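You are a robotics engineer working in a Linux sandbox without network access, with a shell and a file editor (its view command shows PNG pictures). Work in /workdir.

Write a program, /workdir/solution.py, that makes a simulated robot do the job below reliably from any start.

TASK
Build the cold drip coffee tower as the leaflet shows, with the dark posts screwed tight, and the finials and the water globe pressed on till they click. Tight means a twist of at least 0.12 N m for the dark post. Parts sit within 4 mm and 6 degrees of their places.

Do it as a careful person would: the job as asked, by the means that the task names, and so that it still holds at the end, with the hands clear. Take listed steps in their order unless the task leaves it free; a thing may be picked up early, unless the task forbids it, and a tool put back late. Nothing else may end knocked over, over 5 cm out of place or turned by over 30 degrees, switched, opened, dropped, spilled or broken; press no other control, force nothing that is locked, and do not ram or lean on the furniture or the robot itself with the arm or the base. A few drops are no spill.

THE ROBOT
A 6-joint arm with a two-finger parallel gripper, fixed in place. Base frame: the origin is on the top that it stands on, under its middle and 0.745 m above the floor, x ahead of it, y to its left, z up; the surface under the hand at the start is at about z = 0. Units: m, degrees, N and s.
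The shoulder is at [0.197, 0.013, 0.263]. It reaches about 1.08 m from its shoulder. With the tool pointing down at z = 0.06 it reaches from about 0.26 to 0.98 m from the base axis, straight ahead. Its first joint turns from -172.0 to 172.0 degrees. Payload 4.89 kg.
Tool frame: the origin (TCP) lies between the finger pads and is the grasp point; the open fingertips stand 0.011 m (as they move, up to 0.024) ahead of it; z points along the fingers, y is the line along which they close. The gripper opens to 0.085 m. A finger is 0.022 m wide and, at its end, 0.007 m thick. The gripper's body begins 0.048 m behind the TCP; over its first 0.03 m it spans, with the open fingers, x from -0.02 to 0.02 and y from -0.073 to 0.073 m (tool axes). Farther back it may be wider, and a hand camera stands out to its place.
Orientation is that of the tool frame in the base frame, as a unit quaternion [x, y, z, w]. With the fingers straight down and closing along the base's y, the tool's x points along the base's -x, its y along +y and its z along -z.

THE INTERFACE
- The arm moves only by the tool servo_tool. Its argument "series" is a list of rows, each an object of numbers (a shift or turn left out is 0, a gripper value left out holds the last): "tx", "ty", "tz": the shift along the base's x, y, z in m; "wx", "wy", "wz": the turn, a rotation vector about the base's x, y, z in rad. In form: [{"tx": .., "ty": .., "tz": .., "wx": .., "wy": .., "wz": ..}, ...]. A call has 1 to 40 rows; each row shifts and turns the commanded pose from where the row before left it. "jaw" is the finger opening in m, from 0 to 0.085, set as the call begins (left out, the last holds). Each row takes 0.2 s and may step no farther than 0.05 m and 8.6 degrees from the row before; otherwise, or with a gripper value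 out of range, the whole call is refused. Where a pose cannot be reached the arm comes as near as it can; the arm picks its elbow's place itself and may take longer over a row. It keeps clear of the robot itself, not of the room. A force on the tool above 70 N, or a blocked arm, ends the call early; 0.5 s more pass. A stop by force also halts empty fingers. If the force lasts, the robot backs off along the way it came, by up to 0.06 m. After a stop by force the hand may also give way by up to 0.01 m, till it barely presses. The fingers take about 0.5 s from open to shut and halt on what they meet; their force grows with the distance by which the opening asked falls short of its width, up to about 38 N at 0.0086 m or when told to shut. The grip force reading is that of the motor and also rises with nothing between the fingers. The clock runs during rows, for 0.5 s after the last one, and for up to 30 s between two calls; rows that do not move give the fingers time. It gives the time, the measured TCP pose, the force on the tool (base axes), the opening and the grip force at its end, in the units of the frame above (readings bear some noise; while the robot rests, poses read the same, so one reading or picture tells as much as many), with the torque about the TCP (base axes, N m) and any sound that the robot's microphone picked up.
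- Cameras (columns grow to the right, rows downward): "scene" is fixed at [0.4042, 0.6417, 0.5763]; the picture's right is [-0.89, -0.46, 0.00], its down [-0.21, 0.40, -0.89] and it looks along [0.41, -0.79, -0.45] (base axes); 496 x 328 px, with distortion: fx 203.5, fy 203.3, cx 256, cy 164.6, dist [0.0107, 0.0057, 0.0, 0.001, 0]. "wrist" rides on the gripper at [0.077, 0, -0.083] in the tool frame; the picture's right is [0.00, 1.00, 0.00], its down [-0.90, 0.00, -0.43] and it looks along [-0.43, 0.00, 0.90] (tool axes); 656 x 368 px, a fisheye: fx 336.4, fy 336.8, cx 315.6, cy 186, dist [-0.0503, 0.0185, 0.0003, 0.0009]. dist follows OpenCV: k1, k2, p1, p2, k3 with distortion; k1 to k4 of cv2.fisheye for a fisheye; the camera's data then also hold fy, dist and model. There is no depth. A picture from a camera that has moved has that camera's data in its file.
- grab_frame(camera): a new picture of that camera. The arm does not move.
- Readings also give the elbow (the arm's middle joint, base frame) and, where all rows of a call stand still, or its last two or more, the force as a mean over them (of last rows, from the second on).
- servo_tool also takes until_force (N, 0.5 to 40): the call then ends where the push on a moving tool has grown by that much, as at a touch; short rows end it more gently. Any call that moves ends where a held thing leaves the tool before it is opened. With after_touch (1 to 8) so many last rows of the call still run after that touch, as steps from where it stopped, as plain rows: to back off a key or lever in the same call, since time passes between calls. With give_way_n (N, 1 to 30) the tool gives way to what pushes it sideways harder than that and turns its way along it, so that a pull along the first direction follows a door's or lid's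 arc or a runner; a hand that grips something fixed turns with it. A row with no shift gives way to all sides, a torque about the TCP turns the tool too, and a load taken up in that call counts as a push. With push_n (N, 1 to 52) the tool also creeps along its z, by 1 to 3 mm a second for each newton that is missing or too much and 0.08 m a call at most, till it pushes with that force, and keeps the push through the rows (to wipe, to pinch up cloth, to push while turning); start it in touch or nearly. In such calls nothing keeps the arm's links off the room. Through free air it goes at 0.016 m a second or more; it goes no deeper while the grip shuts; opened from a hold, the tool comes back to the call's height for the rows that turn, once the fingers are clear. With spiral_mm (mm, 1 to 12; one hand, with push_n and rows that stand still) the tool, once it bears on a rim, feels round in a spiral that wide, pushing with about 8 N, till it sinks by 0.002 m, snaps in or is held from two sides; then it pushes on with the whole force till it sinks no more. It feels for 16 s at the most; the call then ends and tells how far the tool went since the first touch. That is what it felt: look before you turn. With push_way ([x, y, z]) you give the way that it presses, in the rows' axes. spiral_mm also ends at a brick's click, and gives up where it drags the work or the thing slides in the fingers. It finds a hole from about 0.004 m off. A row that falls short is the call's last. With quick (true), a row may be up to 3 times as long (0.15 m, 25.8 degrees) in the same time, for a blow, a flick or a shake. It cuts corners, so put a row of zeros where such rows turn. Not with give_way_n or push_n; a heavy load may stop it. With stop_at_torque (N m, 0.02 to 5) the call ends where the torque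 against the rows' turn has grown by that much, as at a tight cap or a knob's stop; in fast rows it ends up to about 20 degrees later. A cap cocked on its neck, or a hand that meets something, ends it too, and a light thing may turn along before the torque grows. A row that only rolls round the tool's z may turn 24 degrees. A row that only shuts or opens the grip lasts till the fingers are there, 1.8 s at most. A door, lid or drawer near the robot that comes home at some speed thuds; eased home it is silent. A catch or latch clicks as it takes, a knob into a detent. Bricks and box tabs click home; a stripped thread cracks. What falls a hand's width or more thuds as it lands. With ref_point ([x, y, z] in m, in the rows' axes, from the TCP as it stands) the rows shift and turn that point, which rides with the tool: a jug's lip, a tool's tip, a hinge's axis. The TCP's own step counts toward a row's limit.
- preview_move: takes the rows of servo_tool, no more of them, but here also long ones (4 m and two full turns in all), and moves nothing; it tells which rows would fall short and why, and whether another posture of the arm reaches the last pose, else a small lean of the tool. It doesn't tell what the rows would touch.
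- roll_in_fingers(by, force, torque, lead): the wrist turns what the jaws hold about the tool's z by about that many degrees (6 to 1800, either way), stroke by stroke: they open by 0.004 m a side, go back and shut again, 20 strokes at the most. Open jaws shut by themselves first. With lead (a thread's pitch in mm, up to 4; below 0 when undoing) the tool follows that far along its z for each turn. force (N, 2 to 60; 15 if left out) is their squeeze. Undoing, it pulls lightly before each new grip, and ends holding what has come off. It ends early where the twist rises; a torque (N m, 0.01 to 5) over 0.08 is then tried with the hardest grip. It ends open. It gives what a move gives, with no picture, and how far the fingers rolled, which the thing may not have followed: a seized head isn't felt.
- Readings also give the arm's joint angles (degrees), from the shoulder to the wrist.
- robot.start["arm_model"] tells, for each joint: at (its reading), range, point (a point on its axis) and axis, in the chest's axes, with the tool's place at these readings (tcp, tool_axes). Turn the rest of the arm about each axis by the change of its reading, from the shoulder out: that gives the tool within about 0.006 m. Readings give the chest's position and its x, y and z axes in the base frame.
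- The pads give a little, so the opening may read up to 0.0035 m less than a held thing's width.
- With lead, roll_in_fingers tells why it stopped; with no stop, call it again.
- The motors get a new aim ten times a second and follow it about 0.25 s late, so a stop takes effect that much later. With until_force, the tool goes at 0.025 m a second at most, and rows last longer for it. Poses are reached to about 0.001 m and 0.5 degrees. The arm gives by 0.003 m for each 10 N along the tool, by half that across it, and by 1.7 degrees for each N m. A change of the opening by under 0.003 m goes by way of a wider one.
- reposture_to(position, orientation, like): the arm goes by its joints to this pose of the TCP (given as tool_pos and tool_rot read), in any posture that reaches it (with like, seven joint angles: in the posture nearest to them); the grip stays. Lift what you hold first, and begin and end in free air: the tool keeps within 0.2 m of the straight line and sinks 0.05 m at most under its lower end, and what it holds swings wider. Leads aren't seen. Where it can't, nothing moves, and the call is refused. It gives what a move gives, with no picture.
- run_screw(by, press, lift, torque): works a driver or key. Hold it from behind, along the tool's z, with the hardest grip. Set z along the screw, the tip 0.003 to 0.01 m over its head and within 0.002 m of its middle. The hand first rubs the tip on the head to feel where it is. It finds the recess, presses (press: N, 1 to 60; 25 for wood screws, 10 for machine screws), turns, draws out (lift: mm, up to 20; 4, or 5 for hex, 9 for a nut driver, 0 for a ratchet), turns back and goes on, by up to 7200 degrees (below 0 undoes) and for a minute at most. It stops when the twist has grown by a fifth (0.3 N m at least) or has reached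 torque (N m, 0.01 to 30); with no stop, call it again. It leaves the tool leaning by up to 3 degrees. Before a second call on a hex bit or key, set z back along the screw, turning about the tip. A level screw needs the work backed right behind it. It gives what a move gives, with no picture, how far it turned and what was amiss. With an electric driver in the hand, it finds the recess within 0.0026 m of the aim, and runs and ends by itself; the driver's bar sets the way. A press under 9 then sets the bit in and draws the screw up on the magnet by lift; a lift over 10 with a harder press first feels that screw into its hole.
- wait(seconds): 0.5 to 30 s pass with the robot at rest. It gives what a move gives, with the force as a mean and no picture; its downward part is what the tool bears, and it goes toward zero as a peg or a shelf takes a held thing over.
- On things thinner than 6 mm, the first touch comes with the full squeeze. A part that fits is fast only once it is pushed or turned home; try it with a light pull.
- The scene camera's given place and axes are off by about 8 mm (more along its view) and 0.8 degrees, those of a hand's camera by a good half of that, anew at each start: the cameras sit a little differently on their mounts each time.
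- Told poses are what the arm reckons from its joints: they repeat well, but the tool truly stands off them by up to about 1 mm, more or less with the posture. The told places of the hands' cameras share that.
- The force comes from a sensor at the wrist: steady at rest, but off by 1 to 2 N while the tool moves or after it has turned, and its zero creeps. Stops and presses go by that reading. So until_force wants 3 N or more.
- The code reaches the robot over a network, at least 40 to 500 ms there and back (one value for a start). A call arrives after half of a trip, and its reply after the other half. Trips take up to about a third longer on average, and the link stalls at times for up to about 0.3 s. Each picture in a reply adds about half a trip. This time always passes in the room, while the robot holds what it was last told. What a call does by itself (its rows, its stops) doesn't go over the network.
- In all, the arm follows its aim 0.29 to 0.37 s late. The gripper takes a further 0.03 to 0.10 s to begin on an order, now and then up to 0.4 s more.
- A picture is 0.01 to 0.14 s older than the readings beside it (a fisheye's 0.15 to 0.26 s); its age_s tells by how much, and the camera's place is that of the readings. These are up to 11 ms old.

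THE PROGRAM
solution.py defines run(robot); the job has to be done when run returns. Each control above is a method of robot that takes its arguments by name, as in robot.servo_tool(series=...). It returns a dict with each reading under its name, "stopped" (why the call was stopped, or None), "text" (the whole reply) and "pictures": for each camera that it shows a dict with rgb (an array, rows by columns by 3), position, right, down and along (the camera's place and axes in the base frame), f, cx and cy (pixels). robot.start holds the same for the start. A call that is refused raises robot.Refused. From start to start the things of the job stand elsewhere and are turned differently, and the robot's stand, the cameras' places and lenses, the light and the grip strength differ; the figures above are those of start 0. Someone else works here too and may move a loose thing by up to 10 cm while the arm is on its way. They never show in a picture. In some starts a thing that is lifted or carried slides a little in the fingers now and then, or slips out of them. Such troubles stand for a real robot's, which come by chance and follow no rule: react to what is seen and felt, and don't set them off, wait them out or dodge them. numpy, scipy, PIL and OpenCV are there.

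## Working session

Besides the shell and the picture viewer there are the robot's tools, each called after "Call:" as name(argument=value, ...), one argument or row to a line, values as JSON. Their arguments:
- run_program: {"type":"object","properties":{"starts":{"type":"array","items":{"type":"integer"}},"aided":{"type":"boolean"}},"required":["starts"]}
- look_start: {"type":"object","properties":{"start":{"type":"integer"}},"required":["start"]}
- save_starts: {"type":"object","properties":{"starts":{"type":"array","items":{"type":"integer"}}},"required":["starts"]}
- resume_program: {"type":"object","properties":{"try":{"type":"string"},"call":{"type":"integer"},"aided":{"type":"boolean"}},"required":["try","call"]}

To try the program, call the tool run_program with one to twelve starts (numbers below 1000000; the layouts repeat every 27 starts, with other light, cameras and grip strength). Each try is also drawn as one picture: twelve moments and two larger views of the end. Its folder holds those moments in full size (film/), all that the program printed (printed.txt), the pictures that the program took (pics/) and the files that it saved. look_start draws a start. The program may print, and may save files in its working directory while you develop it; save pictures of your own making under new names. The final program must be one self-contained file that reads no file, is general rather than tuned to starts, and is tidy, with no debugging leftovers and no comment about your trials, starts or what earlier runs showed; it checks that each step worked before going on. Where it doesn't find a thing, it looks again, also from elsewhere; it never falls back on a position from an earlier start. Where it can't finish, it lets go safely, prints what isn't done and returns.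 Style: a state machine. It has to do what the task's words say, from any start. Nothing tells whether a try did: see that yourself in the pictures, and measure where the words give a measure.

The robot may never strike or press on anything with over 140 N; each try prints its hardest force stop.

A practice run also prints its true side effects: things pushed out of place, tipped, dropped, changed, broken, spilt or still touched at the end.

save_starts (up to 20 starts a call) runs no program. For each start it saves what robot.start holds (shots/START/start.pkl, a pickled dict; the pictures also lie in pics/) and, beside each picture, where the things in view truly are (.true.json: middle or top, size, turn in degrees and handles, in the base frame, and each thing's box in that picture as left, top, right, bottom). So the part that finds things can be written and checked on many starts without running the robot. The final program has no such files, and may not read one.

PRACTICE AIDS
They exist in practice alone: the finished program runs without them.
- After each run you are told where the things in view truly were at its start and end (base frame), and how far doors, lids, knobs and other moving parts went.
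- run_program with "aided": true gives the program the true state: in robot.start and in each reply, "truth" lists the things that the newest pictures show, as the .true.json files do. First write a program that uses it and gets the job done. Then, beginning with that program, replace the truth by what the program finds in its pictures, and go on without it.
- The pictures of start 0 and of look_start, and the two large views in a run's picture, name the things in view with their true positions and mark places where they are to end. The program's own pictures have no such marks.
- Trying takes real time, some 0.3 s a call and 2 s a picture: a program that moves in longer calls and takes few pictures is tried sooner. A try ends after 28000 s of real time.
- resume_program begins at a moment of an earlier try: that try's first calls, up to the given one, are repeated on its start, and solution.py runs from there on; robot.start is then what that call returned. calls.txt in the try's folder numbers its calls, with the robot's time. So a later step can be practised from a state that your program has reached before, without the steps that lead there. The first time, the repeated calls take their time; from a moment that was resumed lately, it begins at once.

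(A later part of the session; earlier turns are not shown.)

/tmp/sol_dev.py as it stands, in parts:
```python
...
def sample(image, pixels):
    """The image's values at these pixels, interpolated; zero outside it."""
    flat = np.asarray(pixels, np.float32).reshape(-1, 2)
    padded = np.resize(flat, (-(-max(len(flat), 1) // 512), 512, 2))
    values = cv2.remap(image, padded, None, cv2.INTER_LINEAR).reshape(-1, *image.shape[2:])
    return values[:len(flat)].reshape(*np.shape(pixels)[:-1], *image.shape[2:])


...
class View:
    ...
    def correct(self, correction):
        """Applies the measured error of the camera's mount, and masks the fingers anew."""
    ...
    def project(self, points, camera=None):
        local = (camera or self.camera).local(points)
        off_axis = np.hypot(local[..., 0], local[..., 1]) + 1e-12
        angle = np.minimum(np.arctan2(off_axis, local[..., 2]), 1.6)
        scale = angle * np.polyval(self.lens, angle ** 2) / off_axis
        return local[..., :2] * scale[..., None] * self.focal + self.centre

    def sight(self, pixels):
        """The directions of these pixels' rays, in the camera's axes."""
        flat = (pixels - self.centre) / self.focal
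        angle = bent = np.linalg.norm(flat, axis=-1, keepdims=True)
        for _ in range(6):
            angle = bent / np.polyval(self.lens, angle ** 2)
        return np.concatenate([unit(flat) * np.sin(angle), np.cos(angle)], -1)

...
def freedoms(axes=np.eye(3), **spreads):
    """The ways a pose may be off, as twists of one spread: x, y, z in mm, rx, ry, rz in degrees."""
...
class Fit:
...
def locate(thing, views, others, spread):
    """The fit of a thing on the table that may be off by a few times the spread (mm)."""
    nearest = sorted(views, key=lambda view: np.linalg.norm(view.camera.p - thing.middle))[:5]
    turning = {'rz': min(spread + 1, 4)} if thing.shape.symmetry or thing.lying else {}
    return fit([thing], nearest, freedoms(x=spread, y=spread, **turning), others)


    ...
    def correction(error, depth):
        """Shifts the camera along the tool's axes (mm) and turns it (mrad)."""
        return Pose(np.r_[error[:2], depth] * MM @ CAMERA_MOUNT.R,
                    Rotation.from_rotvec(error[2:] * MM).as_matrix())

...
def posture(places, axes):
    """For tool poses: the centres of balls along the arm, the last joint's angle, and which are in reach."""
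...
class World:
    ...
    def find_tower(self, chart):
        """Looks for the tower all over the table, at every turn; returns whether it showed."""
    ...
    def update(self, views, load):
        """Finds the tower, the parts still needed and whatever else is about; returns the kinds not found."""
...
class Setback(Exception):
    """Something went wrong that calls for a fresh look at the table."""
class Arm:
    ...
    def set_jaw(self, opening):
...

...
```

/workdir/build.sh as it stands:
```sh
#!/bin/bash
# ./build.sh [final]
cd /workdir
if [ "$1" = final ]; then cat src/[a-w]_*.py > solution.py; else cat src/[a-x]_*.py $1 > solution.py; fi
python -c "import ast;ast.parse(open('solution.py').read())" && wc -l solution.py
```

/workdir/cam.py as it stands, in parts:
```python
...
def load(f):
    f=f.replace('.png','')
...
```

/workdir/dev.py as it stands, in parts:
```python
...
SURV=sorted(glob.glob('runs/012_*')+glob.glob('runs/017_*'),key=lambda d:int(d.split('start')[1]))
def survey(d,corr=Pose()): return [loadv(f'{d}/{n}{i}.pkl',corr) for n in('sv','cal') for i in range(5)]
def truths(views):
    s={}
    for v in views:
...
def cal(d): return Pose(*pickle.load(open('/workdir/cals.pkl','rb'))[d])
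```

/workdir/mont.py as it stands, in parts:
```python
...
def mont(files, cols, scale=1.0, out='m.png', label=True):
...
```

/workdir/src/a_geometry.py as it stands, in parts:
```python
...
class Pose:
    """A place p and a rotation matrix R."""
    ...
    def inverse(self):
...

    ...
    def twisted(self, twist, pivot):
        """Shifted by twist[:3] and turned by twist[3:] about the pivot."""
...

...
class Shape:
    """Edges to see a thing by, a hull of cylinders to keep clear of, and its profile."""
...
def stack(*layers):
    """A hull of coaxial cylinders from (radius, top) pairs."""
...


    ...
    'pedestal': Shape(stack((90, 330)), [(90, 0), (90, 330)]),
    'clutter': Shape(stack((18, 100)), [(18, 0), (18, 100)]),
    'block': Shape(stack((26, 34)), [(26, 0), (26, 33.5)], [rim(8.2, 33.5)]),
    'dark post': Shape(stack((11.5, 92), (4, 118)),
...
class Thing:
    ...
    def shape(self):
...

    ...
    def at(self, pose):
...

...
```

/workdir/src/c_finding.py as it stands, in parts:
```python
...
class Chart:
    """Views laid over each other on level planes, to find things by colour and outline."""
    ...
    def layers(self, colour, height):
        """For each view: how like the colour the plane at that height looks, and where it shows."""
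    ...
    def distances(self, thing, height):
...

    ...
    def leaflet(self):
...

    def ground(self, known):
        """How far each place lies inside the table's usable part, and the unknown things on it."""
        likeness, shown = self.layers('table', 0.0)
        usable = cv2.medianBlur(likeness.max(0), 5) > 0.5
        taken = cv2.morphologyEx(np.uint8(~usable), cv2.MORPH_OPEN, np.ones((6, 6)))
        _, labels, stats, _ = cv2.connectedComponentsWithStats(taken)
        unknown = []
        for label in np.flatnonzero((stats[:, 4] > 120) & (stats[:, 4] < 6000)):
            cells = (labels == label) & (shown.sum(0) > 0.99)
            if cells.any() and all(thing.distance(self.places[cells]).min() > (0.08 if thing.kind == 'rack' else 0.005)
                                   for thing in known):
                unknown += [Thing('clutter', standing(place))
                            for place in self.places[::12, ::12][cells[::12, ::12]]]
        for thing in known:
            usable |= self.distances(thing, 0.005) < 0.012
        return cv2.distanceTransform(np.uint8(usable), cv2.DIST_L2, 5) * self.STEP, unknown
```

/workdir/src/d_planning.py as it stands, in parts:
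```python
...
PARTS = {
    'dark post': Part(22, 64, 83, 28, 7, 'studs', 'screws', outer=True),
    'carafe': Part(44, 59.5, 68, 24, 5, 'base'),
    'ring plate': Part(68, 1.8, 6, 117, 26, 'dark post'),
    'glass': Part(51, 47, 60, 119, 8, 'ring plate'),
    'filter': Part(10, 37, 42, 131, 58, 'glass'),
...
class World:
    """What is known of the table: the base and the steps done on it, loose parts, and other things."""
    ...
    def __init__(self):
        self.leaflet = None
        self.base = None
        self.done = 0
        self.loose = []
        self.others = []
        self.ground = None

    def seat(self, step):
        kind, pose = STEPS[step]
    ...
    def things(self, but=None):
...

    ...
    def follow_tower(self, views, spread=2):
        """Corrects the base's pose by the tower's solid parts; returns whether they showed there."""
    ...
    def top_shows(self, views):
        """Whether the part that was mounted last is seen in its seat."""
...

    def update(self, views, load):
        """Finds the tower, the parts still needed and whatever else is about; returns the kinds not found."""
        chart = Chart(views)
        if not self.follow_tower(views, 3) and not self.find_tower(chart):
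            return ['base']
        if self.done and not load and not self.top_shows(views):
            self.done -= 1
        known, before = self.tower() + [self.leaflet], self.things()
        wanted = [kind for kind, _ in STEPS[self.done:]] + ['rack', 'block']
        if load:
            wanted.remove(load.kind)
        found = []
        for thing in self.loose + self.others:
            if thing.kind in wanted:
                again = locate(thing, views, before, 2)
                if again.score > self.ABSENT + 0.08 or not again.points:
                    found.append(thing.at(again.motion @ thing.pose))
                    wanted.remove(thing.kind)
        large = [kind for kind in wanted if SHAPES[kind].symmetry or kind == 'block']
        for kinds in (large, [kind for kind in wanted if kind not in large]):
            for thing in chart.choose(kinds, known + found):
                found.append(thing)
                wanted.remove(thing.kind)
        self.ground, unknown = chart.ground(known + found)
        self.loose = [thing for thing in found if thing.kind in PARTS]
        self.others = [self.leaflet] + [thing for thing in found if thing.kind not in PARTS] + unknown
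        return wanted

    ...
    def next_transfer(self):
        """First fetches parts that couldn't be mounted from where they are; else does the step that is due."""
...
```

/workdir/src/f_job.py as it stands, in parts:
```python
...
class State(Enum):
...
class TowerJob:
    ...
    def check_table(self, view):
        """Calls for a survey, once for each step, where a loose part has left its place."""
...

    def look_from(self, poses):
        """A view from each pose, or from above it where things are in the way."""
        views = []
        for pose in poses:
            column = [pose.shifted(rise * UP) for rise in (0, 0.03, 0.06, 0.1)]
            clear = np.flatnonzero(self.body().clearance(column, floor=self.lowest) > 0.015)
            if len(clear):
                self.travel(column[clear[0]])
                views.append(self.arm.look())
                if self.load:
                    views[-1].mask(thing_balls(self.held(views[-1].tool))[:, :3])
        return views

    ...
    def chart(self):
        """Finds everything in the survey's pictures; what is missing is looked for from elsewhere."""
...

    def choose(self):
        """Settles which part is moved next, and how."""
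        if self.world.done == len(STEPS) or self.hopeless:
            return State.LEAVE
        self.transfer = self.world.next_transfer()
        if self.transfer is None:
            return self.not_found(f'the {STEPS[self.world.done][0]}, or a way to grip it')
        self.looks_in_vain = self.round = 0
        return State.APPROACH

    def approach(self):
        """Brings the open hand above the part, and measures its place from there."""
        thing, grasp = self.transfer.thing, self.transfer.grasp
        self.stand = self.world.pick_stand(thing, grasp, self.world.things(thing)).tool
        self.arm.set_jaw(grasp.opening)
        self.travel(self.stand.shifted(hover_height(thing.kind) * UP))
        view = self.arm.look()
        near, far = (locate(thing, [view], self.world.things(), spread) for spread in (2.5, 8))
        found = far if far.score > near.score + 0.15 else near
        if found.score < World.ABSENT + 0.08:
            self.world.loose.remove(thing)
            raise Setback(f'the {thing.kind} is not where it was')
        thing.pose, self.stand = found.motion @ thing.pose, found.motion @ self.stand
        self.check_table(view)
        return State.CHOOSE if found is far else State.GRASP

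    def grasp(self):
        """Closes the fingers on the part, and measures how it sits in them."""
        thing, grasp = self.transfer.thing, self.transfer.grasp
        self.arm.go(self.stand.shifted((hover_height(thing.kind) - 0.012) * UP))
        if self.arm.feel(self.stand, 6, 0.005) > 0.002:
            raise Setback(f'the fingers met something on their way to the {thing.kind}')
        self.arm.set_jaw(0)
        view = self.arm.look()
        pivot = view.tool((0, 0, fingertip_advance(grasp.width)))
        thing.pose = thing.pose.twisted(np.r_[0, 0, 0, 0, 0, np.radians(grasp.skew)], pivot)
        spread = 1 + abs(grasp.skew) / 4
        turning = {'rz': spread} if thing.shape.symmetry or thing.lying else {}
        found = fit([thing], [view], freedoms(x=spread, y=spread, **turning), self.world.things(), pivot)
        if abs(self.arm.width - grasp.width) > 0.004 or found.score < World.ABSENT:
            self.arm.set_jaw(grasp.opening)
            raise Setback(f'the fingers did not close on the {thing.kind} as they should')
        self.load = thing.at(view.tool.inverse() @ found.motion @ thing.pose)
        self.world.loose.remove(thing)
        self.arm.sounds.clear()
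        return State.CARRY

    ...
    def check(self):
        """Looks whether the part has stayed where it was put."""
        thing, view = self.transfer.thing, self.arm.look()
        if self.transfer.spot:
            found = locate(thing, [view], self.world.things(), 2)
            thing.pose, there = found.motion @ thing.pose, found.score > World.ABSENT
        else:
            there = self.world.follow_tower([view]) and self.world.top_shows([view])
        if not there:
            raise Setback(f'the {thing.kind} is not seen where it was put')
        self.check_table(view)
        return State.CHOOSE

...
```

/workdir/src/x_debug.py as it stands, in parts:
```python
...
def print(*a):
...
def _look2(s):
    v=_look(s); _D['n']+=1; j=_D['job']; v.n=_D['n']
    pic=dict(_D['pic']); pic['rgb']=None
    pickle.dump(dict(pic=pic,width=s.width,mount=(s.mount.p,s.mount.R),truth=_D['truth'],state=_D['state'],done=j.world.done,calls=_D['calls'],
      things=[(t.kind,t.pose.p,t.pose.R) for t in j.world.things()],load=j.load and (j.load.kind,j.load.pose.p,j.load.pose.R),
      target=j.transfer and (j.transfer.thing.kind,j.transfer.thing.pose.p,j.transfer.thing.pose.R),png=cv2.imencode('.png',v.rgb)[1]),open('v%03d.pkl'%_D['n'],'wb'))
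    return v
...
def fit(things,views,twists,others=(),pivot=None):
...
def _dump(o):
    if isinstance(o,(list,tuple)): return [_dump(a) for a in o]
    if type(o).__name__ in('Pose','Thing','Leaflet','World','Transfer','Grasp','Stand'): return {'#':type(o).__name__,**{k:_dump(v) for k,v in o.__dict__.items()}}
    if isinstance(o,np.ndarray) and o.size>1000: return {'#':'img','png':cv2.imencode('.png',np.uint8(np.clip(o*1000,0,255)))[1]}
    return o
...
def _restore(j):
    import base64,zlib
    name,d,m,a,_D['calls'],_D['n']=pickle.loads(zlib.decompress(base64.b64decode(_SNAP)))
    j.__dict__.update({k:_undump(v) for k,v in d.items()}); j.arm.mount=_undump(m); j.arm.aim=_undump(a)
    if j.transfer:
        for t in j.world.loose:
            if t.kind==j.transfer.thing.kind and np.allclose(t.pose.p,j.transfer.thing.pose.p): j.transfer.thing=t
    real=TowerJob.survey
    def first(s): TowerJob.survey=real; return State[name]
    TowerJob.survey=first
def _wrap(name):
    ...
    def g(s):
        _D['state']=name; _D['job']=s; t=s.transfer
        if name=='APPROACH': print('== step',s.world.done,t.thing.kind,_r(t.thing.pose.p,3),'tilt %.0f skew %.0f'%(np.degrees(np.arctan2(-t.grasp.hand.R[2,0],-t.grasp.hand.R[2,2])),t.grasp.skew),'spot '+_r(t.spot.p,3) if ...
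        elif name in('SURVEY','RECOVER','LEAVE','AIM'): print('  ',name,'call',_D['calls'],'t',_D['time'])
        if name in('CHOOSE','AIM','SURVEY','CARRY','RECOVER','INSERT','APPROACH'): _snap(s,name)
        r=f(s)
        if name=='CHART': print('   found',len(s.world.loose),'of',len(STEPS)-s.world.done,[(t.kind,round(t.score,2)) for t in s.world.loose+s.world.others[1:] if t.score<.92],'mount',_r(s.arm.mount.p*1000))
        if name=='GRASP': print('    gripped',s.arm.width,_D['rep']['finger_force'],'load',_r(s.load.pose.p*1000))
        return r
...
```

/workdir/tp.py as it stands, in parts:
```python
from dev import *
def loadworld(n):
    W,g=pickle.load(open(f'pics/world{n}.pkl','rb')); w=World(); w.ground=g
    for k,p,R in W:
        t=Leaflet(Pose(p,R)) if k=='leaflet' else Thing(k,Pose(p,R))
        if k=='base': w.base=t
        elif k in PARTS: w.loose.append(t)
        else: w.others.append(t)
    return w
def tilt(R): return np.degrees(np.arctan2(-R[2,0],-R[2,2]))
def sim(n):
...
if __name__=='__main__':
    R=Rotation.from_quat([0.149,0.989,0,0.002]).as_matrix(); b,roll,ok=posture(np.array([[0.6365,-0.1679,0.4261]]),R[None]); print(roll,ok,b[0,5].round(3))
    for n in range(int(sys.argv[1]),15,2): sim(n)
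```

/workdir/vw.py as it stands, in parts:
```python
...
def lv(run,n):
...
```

View /workdir/pics/m1.png

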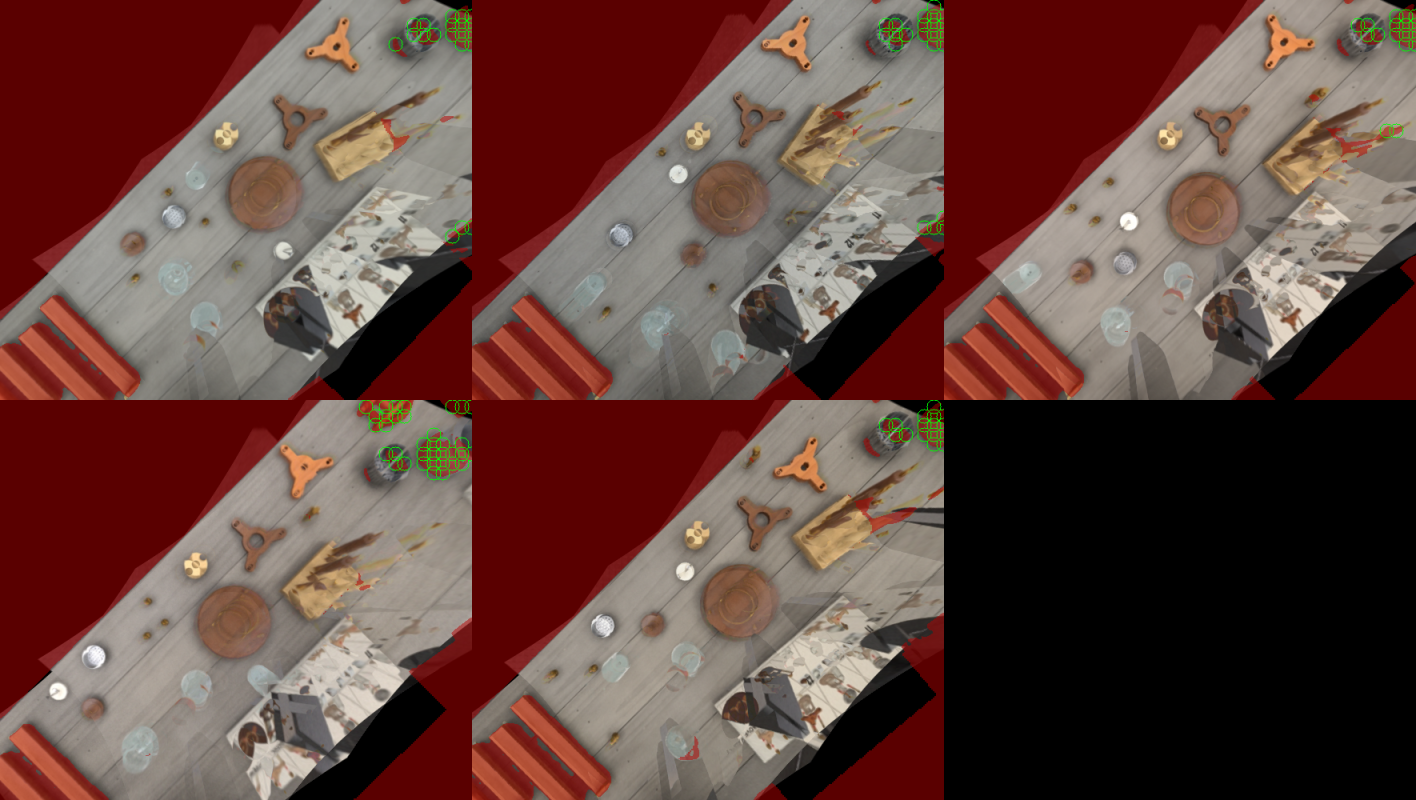

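```bash
cd /workdir; python - <<'E'
def sub(f,a,b):
    s=open(f).read(); assert s.count(a)==1,(f,a,s.count(a)); open(f,'w').write(s.replace(a,b))
sub('src/a_geometry.py',"    'clutter': Shape(stack((18, 100)), [(18, 0), (18, 100)]),\n","")
f='src/c_finding.py'
s=open(f).read(); a=s.index('    def ground(self, known):')
s=s[:a]+'''    def ground(self, known):
        """How far each place lies inside the table's usable part, and the unknown things on it."""
        likeness, shown = self.layers('table', 0.0)
        usable = cv2.medianBlur(likeness.max(0), 5) > 0.5
        apart = np.min([self.distances(thing, 0.005) - 0.075 * (thing.kind == 'rack') for thing in known], axis=0)
        odd = cv2.morphologyEx(np.uint8(~usable), cv2.MORPH_OPEN, np.ones((6, 6)))
        _, labels, stats, _ = cv2.connectedComponentsWithStats(odd)
        areas, taken = stats[:, 4] * self.STEP ** 2, np.zeros(self.SIZE, bool)
        for label in np.flatnonzero((areas > 0.0005) & (areas < 0.1)):
            cells = (labels == label) & (shown.sum(0) > 0.99)
            if cells.any() and (areas[label] > 0.024 or apart[cells].min() > 0.005):
                taken |= cells & (apart > 0.02)
        for thing in known:
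            usable |= self.distances(thing, 0.005) < 0.012
        inside, outside = (cv2.distanceTransform(np.uint8(cells), cv2.DIST_L2, 5) * self.STEP
                           for cells in (usable, ~taken))
        return inside, Clutter(np.minimum(outside, 1.0))


class Clutter:
    """Whatever else stands on the table, as a chart of the distance from it and a supposed height."""
    kind, middle, extent = 'clutter', np.zeros(3), 2.0

    def __init__(self, gaps):
        self.gaps, self.height = gaps, 0.1

    def distance(self, points):
        across, above = Chart.at(self.gaps, points), points[..., 2] - self.height
        return np.where(across > 0, np.hypot(across, np.maximum(above, 0)), above)
'''
open(f,'w').write(s)
f='src/d_planning.py'
sub(f,"self.ground, unknown = chart.ground(known + found)","self.ground, self.clutter = chart.ground(known + found)")
sub(f,"self.others = [self.leaflet] + [thing for thing in found if thing.kind not in PARTS] + unknown","self.others = [self.leaflet, self.clutter] + [thing for thing in found if thing.kind not in PARTS]")
sub(f,"        self.ground = None\n","        self.ground = None\n        self.clutter = None\n")
f='src/f_job.py'
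sub(f,'''        self.transfer = self.world.next_transfer()
''','''        if self.looks_in_vain > 2:
            self.world.clutter.height = 0.035
        self.transfer = self.world.next_transfer()
''')
sub(f,'''        near, far = (locate(thing, [view], self.world.things(), spread) for spread in (2.5, 8))
        found = far if far.score > near.score + 0.15 else near
        if found.score < World.ABSENT + 0.08:
            self.world.loose.remove(thing)
            raise Setback(f'the {thing.kind} is not where it was')
        thing.pose, self.stand = found.motion @ thing.pose, found.motion @ self.stand
        self.check_table(view)
        return State.CHOOSE if found is far else State.GRASP
''','''        motion = self.sight(thing, view)
        self.check_table(view)
        if np.linalg.norm(motion(self.stand.p) - self.stand.p) > 0.008:
            return State.CHOOSE
        self.stand = motion @ self.stand
        return State.GRASP
''')
sub(f,'''    def look_from(self, poses):''','''    def sight(self, thing, view):
        """Corrects a loose part's pose by a view from close by, and returns that correction."""
        near, far = (locate(thing, [view], self.world.things(), spread) for spread in (2.5, 8))
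        found = far if far.score > near.score + 0.15 else near
        if found.score < World.ABSENT + 0.05:
            self.world.loose.remove(thing)
            raise Setback(f'the {thing.kind} is not seen in its place')
        thing.pose = found.motion @ thing.pose
        return found.motion

    def look_from(self, poses):''')
sub(f,'''        thing.pose = thing.pose.twisted(np.r_[0, 0, 0, 0, 0, np.radians(grasp.skew)], pivot)
        spread = 1 + abs(grasp.skew) / 4
        turning = {'rz': spread} if thing.shape.symmetry or thing.lying else {}
        found = fit([thing], [view], freedoms(x=spread, y=spread, **turning), self.world.things(), pivot)
        if abs(self.arm.width - grasp.width) > 0.004 or found.score < World.ABSENT:
            self.arm.set_jaw(grasp.opening)
            raise Setback(f'the fingers did not close on the {thing.kind} as they should')
        self.load = thing.at(view.tool.inverse() @ found.motion @ thing.pose)
''','''        spread = 2 if grasp.skew else 1
        twists = freedoms(x=spread, y=spread, **({'rz': spread} if thing.shape.symmetry or thing.lying else {}))
        guesses = [thing.at(thing.pose.twisted(np.r_[0, 0, 0, 0, 0, np.radians(angle)], pivot))
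                   for angle in np.linspace(0, grasp.skew, 1 + abs(grasp.skew) // 6)]
        found, guess = max(((fit([guess], [view], twists, self.world.things(thing), pivot), guess)
                            for guess in guesses), key=lambda trial: trial[0].score)
        if abs(self.arm.width - grasp.width) > 0.004 or found.score < World.ABSENT:
            self.arm.set_jaw(grasp.opening)
            raise Setback(f'the fingers did not close on the {thing.kind} as they should')
        self.load = thing.at(view.tool.inverse() @ found.motion @ guess.pose)
''')
sub(f,'''            found = locate(thing, [view], self.world.things(), 2)
            thing.pose, there = found.motion @ thing.pose, found.score > World.ABSENT
        else:
            there = self.world.follow_tower([view]) and self.world.top_shows([view])
        if not there:
            raise Setback(f'the {thing.kind} is not seen where it was put')
''','''            self.sight(thing, view)
        elif not (self.world.follow_tower([view]) and self.world.top_shows([view])):
            raise Setback(f'the {thing.kind} is not seen in its seat')
''')
f='src/x_debug.py'
sub(f,"for t in j.world.things()]","for t in j.world.things() if t.kind!='clutter']")
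sub(f,"'Transfer','Grasp','Stand')","'Transfer','Grasp','Stand','Clutter')")
sub(f,"s.world.loose+s.world.others[1:]","s.world.loose+s.world.others[2:]")
sub(f,"[(t.kind,round(t.score,2))","[(t.kind,round(float(t.score),2))")
sub(f,"    if j.transfer:\n","    if j.world.clutter: j.world.others[1]=j.world.clutter\n    if j.transfer:\n")
E
cat > t15.py <<'E'
from vw import *
ims=[]
for run in ('020_start11','020_start8','020_start0','019_start1','019_start5'):
    v=lv(run,11); m=Pose(*v.d['mount']); V=[lv(run,n) for n in range(1,6)]
    for u in V: u.correct(m)
    c=Chart(V); known=[t for t in v.things if t.kind!='clutter']
    g,cl=c.ground(known)
    rgb=np.median([sample(u.rgb,u.project(c.places)) for u in V[0:5:2]],0).astype(np.uint8)[...,::-1].copy()
    rgb[g==0]=rgb[g==0]//2+np.array([0,0,90],np.uint8); rgb[cl.gaps==0]=(0,200,0)
    ims.append(rgb[::-1,::-1].copy())
mont(ims,3,.7,'pics/m1.png')
E
python t15.py; cat t6.py
```

```text
from dev import *
ims=[]; W={}
for d in SURV[int(sys.argv[1])::2]:
    V=survey(d,cal(d))[:5]; T=truths(V); t0=time.time(); ch=Chart(V); L=ch.leaflet(); known=[L]
    known+=ch.choose(['base','rack','ring plate','valve plate','block'],known)
    known+=ch.choose(['dark post','pale post','finial']*3+['lid','carafe','glass','globe','filter','dish','valve'],known)
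    out=[]
    for c in sorted(known[1:],key=lambda c:c.kind):
        e,kk=min((np.linalg.norm((c.pose.p-p.p)[:2]),q) for q,p in T)
        out.append('%s %.2f%s'%(c.kind[:4],c.score,'' if kk==c.kind and e<0.004 or c.kind in('rack','block') else '?' if e>0.03 else '!%s%.0f'%(kk,e*1000)))
    bare,unk=ch.ground(known); print(d[9:],len(known),'%.0fs'%(time.time()-t0),*out)
    pickle.dump(([(k.kind,k.pose.p,k.pose.R) for k in known+unk],bare),open('pics/world%s.pkl'%d.split('start')[1],'wb'))
    im=np.dstack([(bare>0)*120,(bare>0)*120,(bare>0)*120]).astype(np.uint8)
    for k in known: im[np.abs(k.distance(ch.places+UP*0.003))<0.002]=(0,255,0)
    for k in unk: im[np.abs(k.distance(ch.places+UP*0.05))<0.002]=(0,0,255)
    ims.append(im[::-1,::-1])
mont(ims,4,0.7,'pics/m%s.png'%sys.argv[1])
```

View /workdir/pics/m1.png

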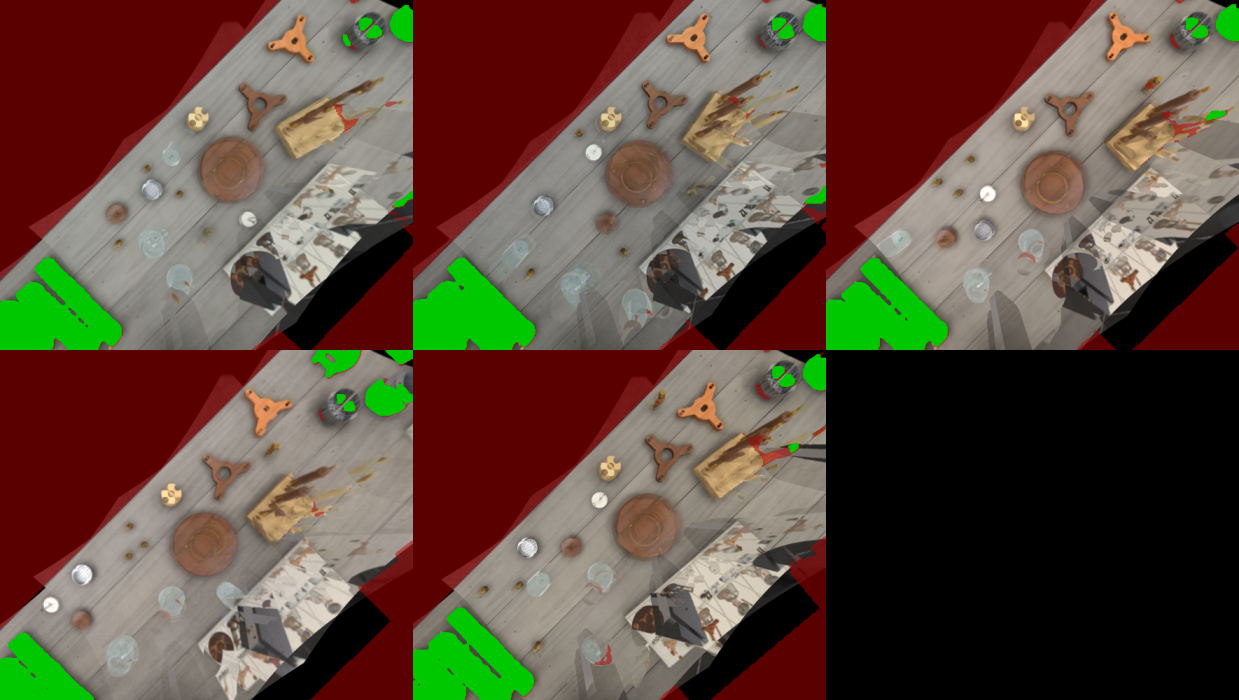

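```bash
cd /workdir; sed -i 's/return inside, Clutter(np.minimum(outside, 1.0))/return inside, Clutter(np.clip(outside - 0.012, 0, 1))/' src/c_finding.py
cat > t6.py <<'E'
from dev import *
for d in SURV[int(sys.argv[1])::2]:
    V=survey(d,cal(d)); T=truths(V); t0=time.time(); w=World(); w.leaflet=Chart(V[:5]).leaflet(); w.find_tower(Chart(V))
    miss=w.update(V[:5],None)
    out=[]
    for c in w.loose:
        e,kk=min((np.linalg.norm((c.pose.p-p.p)[:2]),q) for q,p in T)
        if not(kk==c.kind and e<0.004): out.append('%s %.2f%s'%(c.kind,c.score,'?' if e>0.03 else '!%s%.0f'%(kk,e*1000)))
    print(d[9:],'missing',miss,'%.0fs'%(time.time()-t0),*out,flush=True)
    pickle.dump(w,open('pics/world%s.pkl'%d.split('start')[1],'wb'))
E
python - <<'E'
s=open('/workdir/tp.py').read(); a=s.index('def loadworld'); b=s.index('def tilt')
s=s[:a]+"def loadworld(n): return pickle.load(open(f'pics/world{n}.pkl','rb'))\n"+s[b:]
s=s.replace("    R=Rotation.from_quat([0.149,0.989,0,0.002]).as_matrix(); b,roll,ok=posture(np.array([[0.6365,-0.1679,0.4261]]),R[None]); print(roll,ok,b[0,5].round(3))\n","")
open('/workdir/tp.py','w').write(s)
E
export OMP_NUM_THREADS=1 OPENBLAS_NUM_THREADS=1; (python t6.py 0 > /tmp/a0 2>&1 & sleep 1; python t6.py 1 > /tmp/a1 2>&1; wait); cat /tmp/a0 /tmp/a1 | cut -c1-200;  (timeout 300 python tp.py 0 > /tmp/a0 2>&1 & sleep 1; timeout 300 python tp.py 1 > /tmp/a1 2>&1; wait); cat /tmp/a0 /tmp/a1 | cut -c1-200
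```

```text
start0 missing [] 11s finial 1.38? dark post 1.24? globe 1.20?
start2 missing [] 10s finial 1.38? dark post 1.17? globe 1.16?
start4 missing [] 11s finial 1.39? globe 1.17? dark post 1.11?
start6 missing [] 10s finial 1.34? globe 1.21? dark post 1.08?
start8 missing [] 10s finial 1.34? dark post 1.25? globe 1.20?
start10 missing [] 9s finial 1.37? dark post 1.23? globe 1.14?
start12 missing [] 9s finial 1.34? globe 1.20? dark post 1.01?
start14 missing [] 9s finial 1.34? globe 1.20? dark post 1.19?
start1 missing [] 11s finial 1.36? dark post 1.19? globe 1.14?
start3 missing [] 11s finial 1.25? dark post 1.22? globe 1.10?
start5 missing [] 10s finial 1.36? globe 1.19? dark post 1.10?
start7 missing [] 10s finial 1.33? globe 1.18? dark post 1.01?
start9 missing [] 10s finial 1.39? globe 1.13? dark post 1.10?
start11 missing [] 9s finial 1.38? dark post 1.12? globe 1.08?
start13 missing [] 9s finial 1.38? globe 1.18? dark post 1.00?
0 9s shift4 valve plate t24 x53 m1.0/0.4->[ 0.44 -0.08] | finial t8 m0.8/1.0 n3 | valve t8 m1.0/0.7 n4
2 8s shift0 valve plate t6 x56 m1.0/0.9->[0.54 0.15] | shift2 dark post t8 x-1 m0.7/1.0->[ 0.81 -0.29] | finial t8 m0.5/1.0 n4
4 8s shift5 valve plate t-12 x59 m0.7/0.9->[ 0.89 -0.23] | glass t-8 m1.0/1.0 n3 | finial t8 m0.9/1.0 n3 | valve t16 m0.9/0.8 n4
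6 5s shift0 valve plate t-0 x62 m1.0/0.8->[0.6  0.15] | globe t-8 m1.0/1.0 n4
8 5s shift0 valve plate t-30 x69 m0.2/0.7->[0.66 0.06] | carafe t-8 m0.8/0.7 n4 | finial t16 m0.7/1.0 n4
10 6s shift0 valve plate t6 x46 m1.0/0.7->[ 0.86 -0.3 ] | finial t8 m0.7/1.0 n3 | valve t-8 m-0.0/0.8 n3 | globe t-8 m1.0/1.0 n3
12 6s shift0 valve plate t-0 x44 m1.0/0.5->[0.38 0.18] | finial t-8 m1.0/1.0 n3 | finial t-8 m0.8/1.0 n4 | valve t8 m1.0/0.8 n4 | globe t-8 m1.0/1.0 n4
14 7s shift0 valve plate t12 x49 m0.9/0.8->[0.69 0.01] | shift2 dark post t8 x-1 m0.7/1.0->[ 0.74 -0.29] | finial t8 m0.7/1.0 n4 | finial t16 m0.6/1.0 n3 | valve t-8 m1.0/0.9 n4
1 7s shift0 valve plate t-0 x54 m1.0/0.8->[0.48 0.1 ] | finial t8 m0.7/1.0 n3 | globe t-8 m1.0/1.0 n4
3 8s shift0 valve plate t-18 x51 m0.7/0.6->[0.57 0.16] | shift2 dark post t16 x-2 m0.7/1.0->[ 0.81 -0.29] | pale post t8 m1.0/1.0 n3 | finial t-8 m0.7/1.0 n3 | finial t16 m0.8/1.0 n3
5 10s shift0 valve plate t24 x71 m0.7/0.7->[0.69 0.03] | shift0 valve t16 x-6 m1.0/0.9->[0.45 0.03] | shift2 dark post t16 x-2 m0.7/0.9->[ 0.69 -0.33] | pale post t8 m1.0/1.0 n3 | finial t8 m0.7/1.0 n
7 5s finial t-8 m0.8/1.0 n3 | finial t-8 m0.9/1.0 n3 | valve t8 m0.9/0.7 n4 | globe t-24 m1.0/1.0 n3
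9 6s shift0 valve plate t-12 x49 m0.7/0.8->[0.39 0.13] | finial t8 m0.7/1.0 n3 | valve t16 m0.3/0.8 n4
11 7s shift0 valve plate t36 x69 m0.3/0.3->[0.5  0.24] | shift2 dark post t8 x-1 m0.8/1.0->[ 0.83 -0.17]
13 5s shift0 valve plate t30 x73 m0.6/0.7->[0.56 0.18]
```

```bash
cd /workdir; ./build.sh
```

```text
1744 solution.py
```

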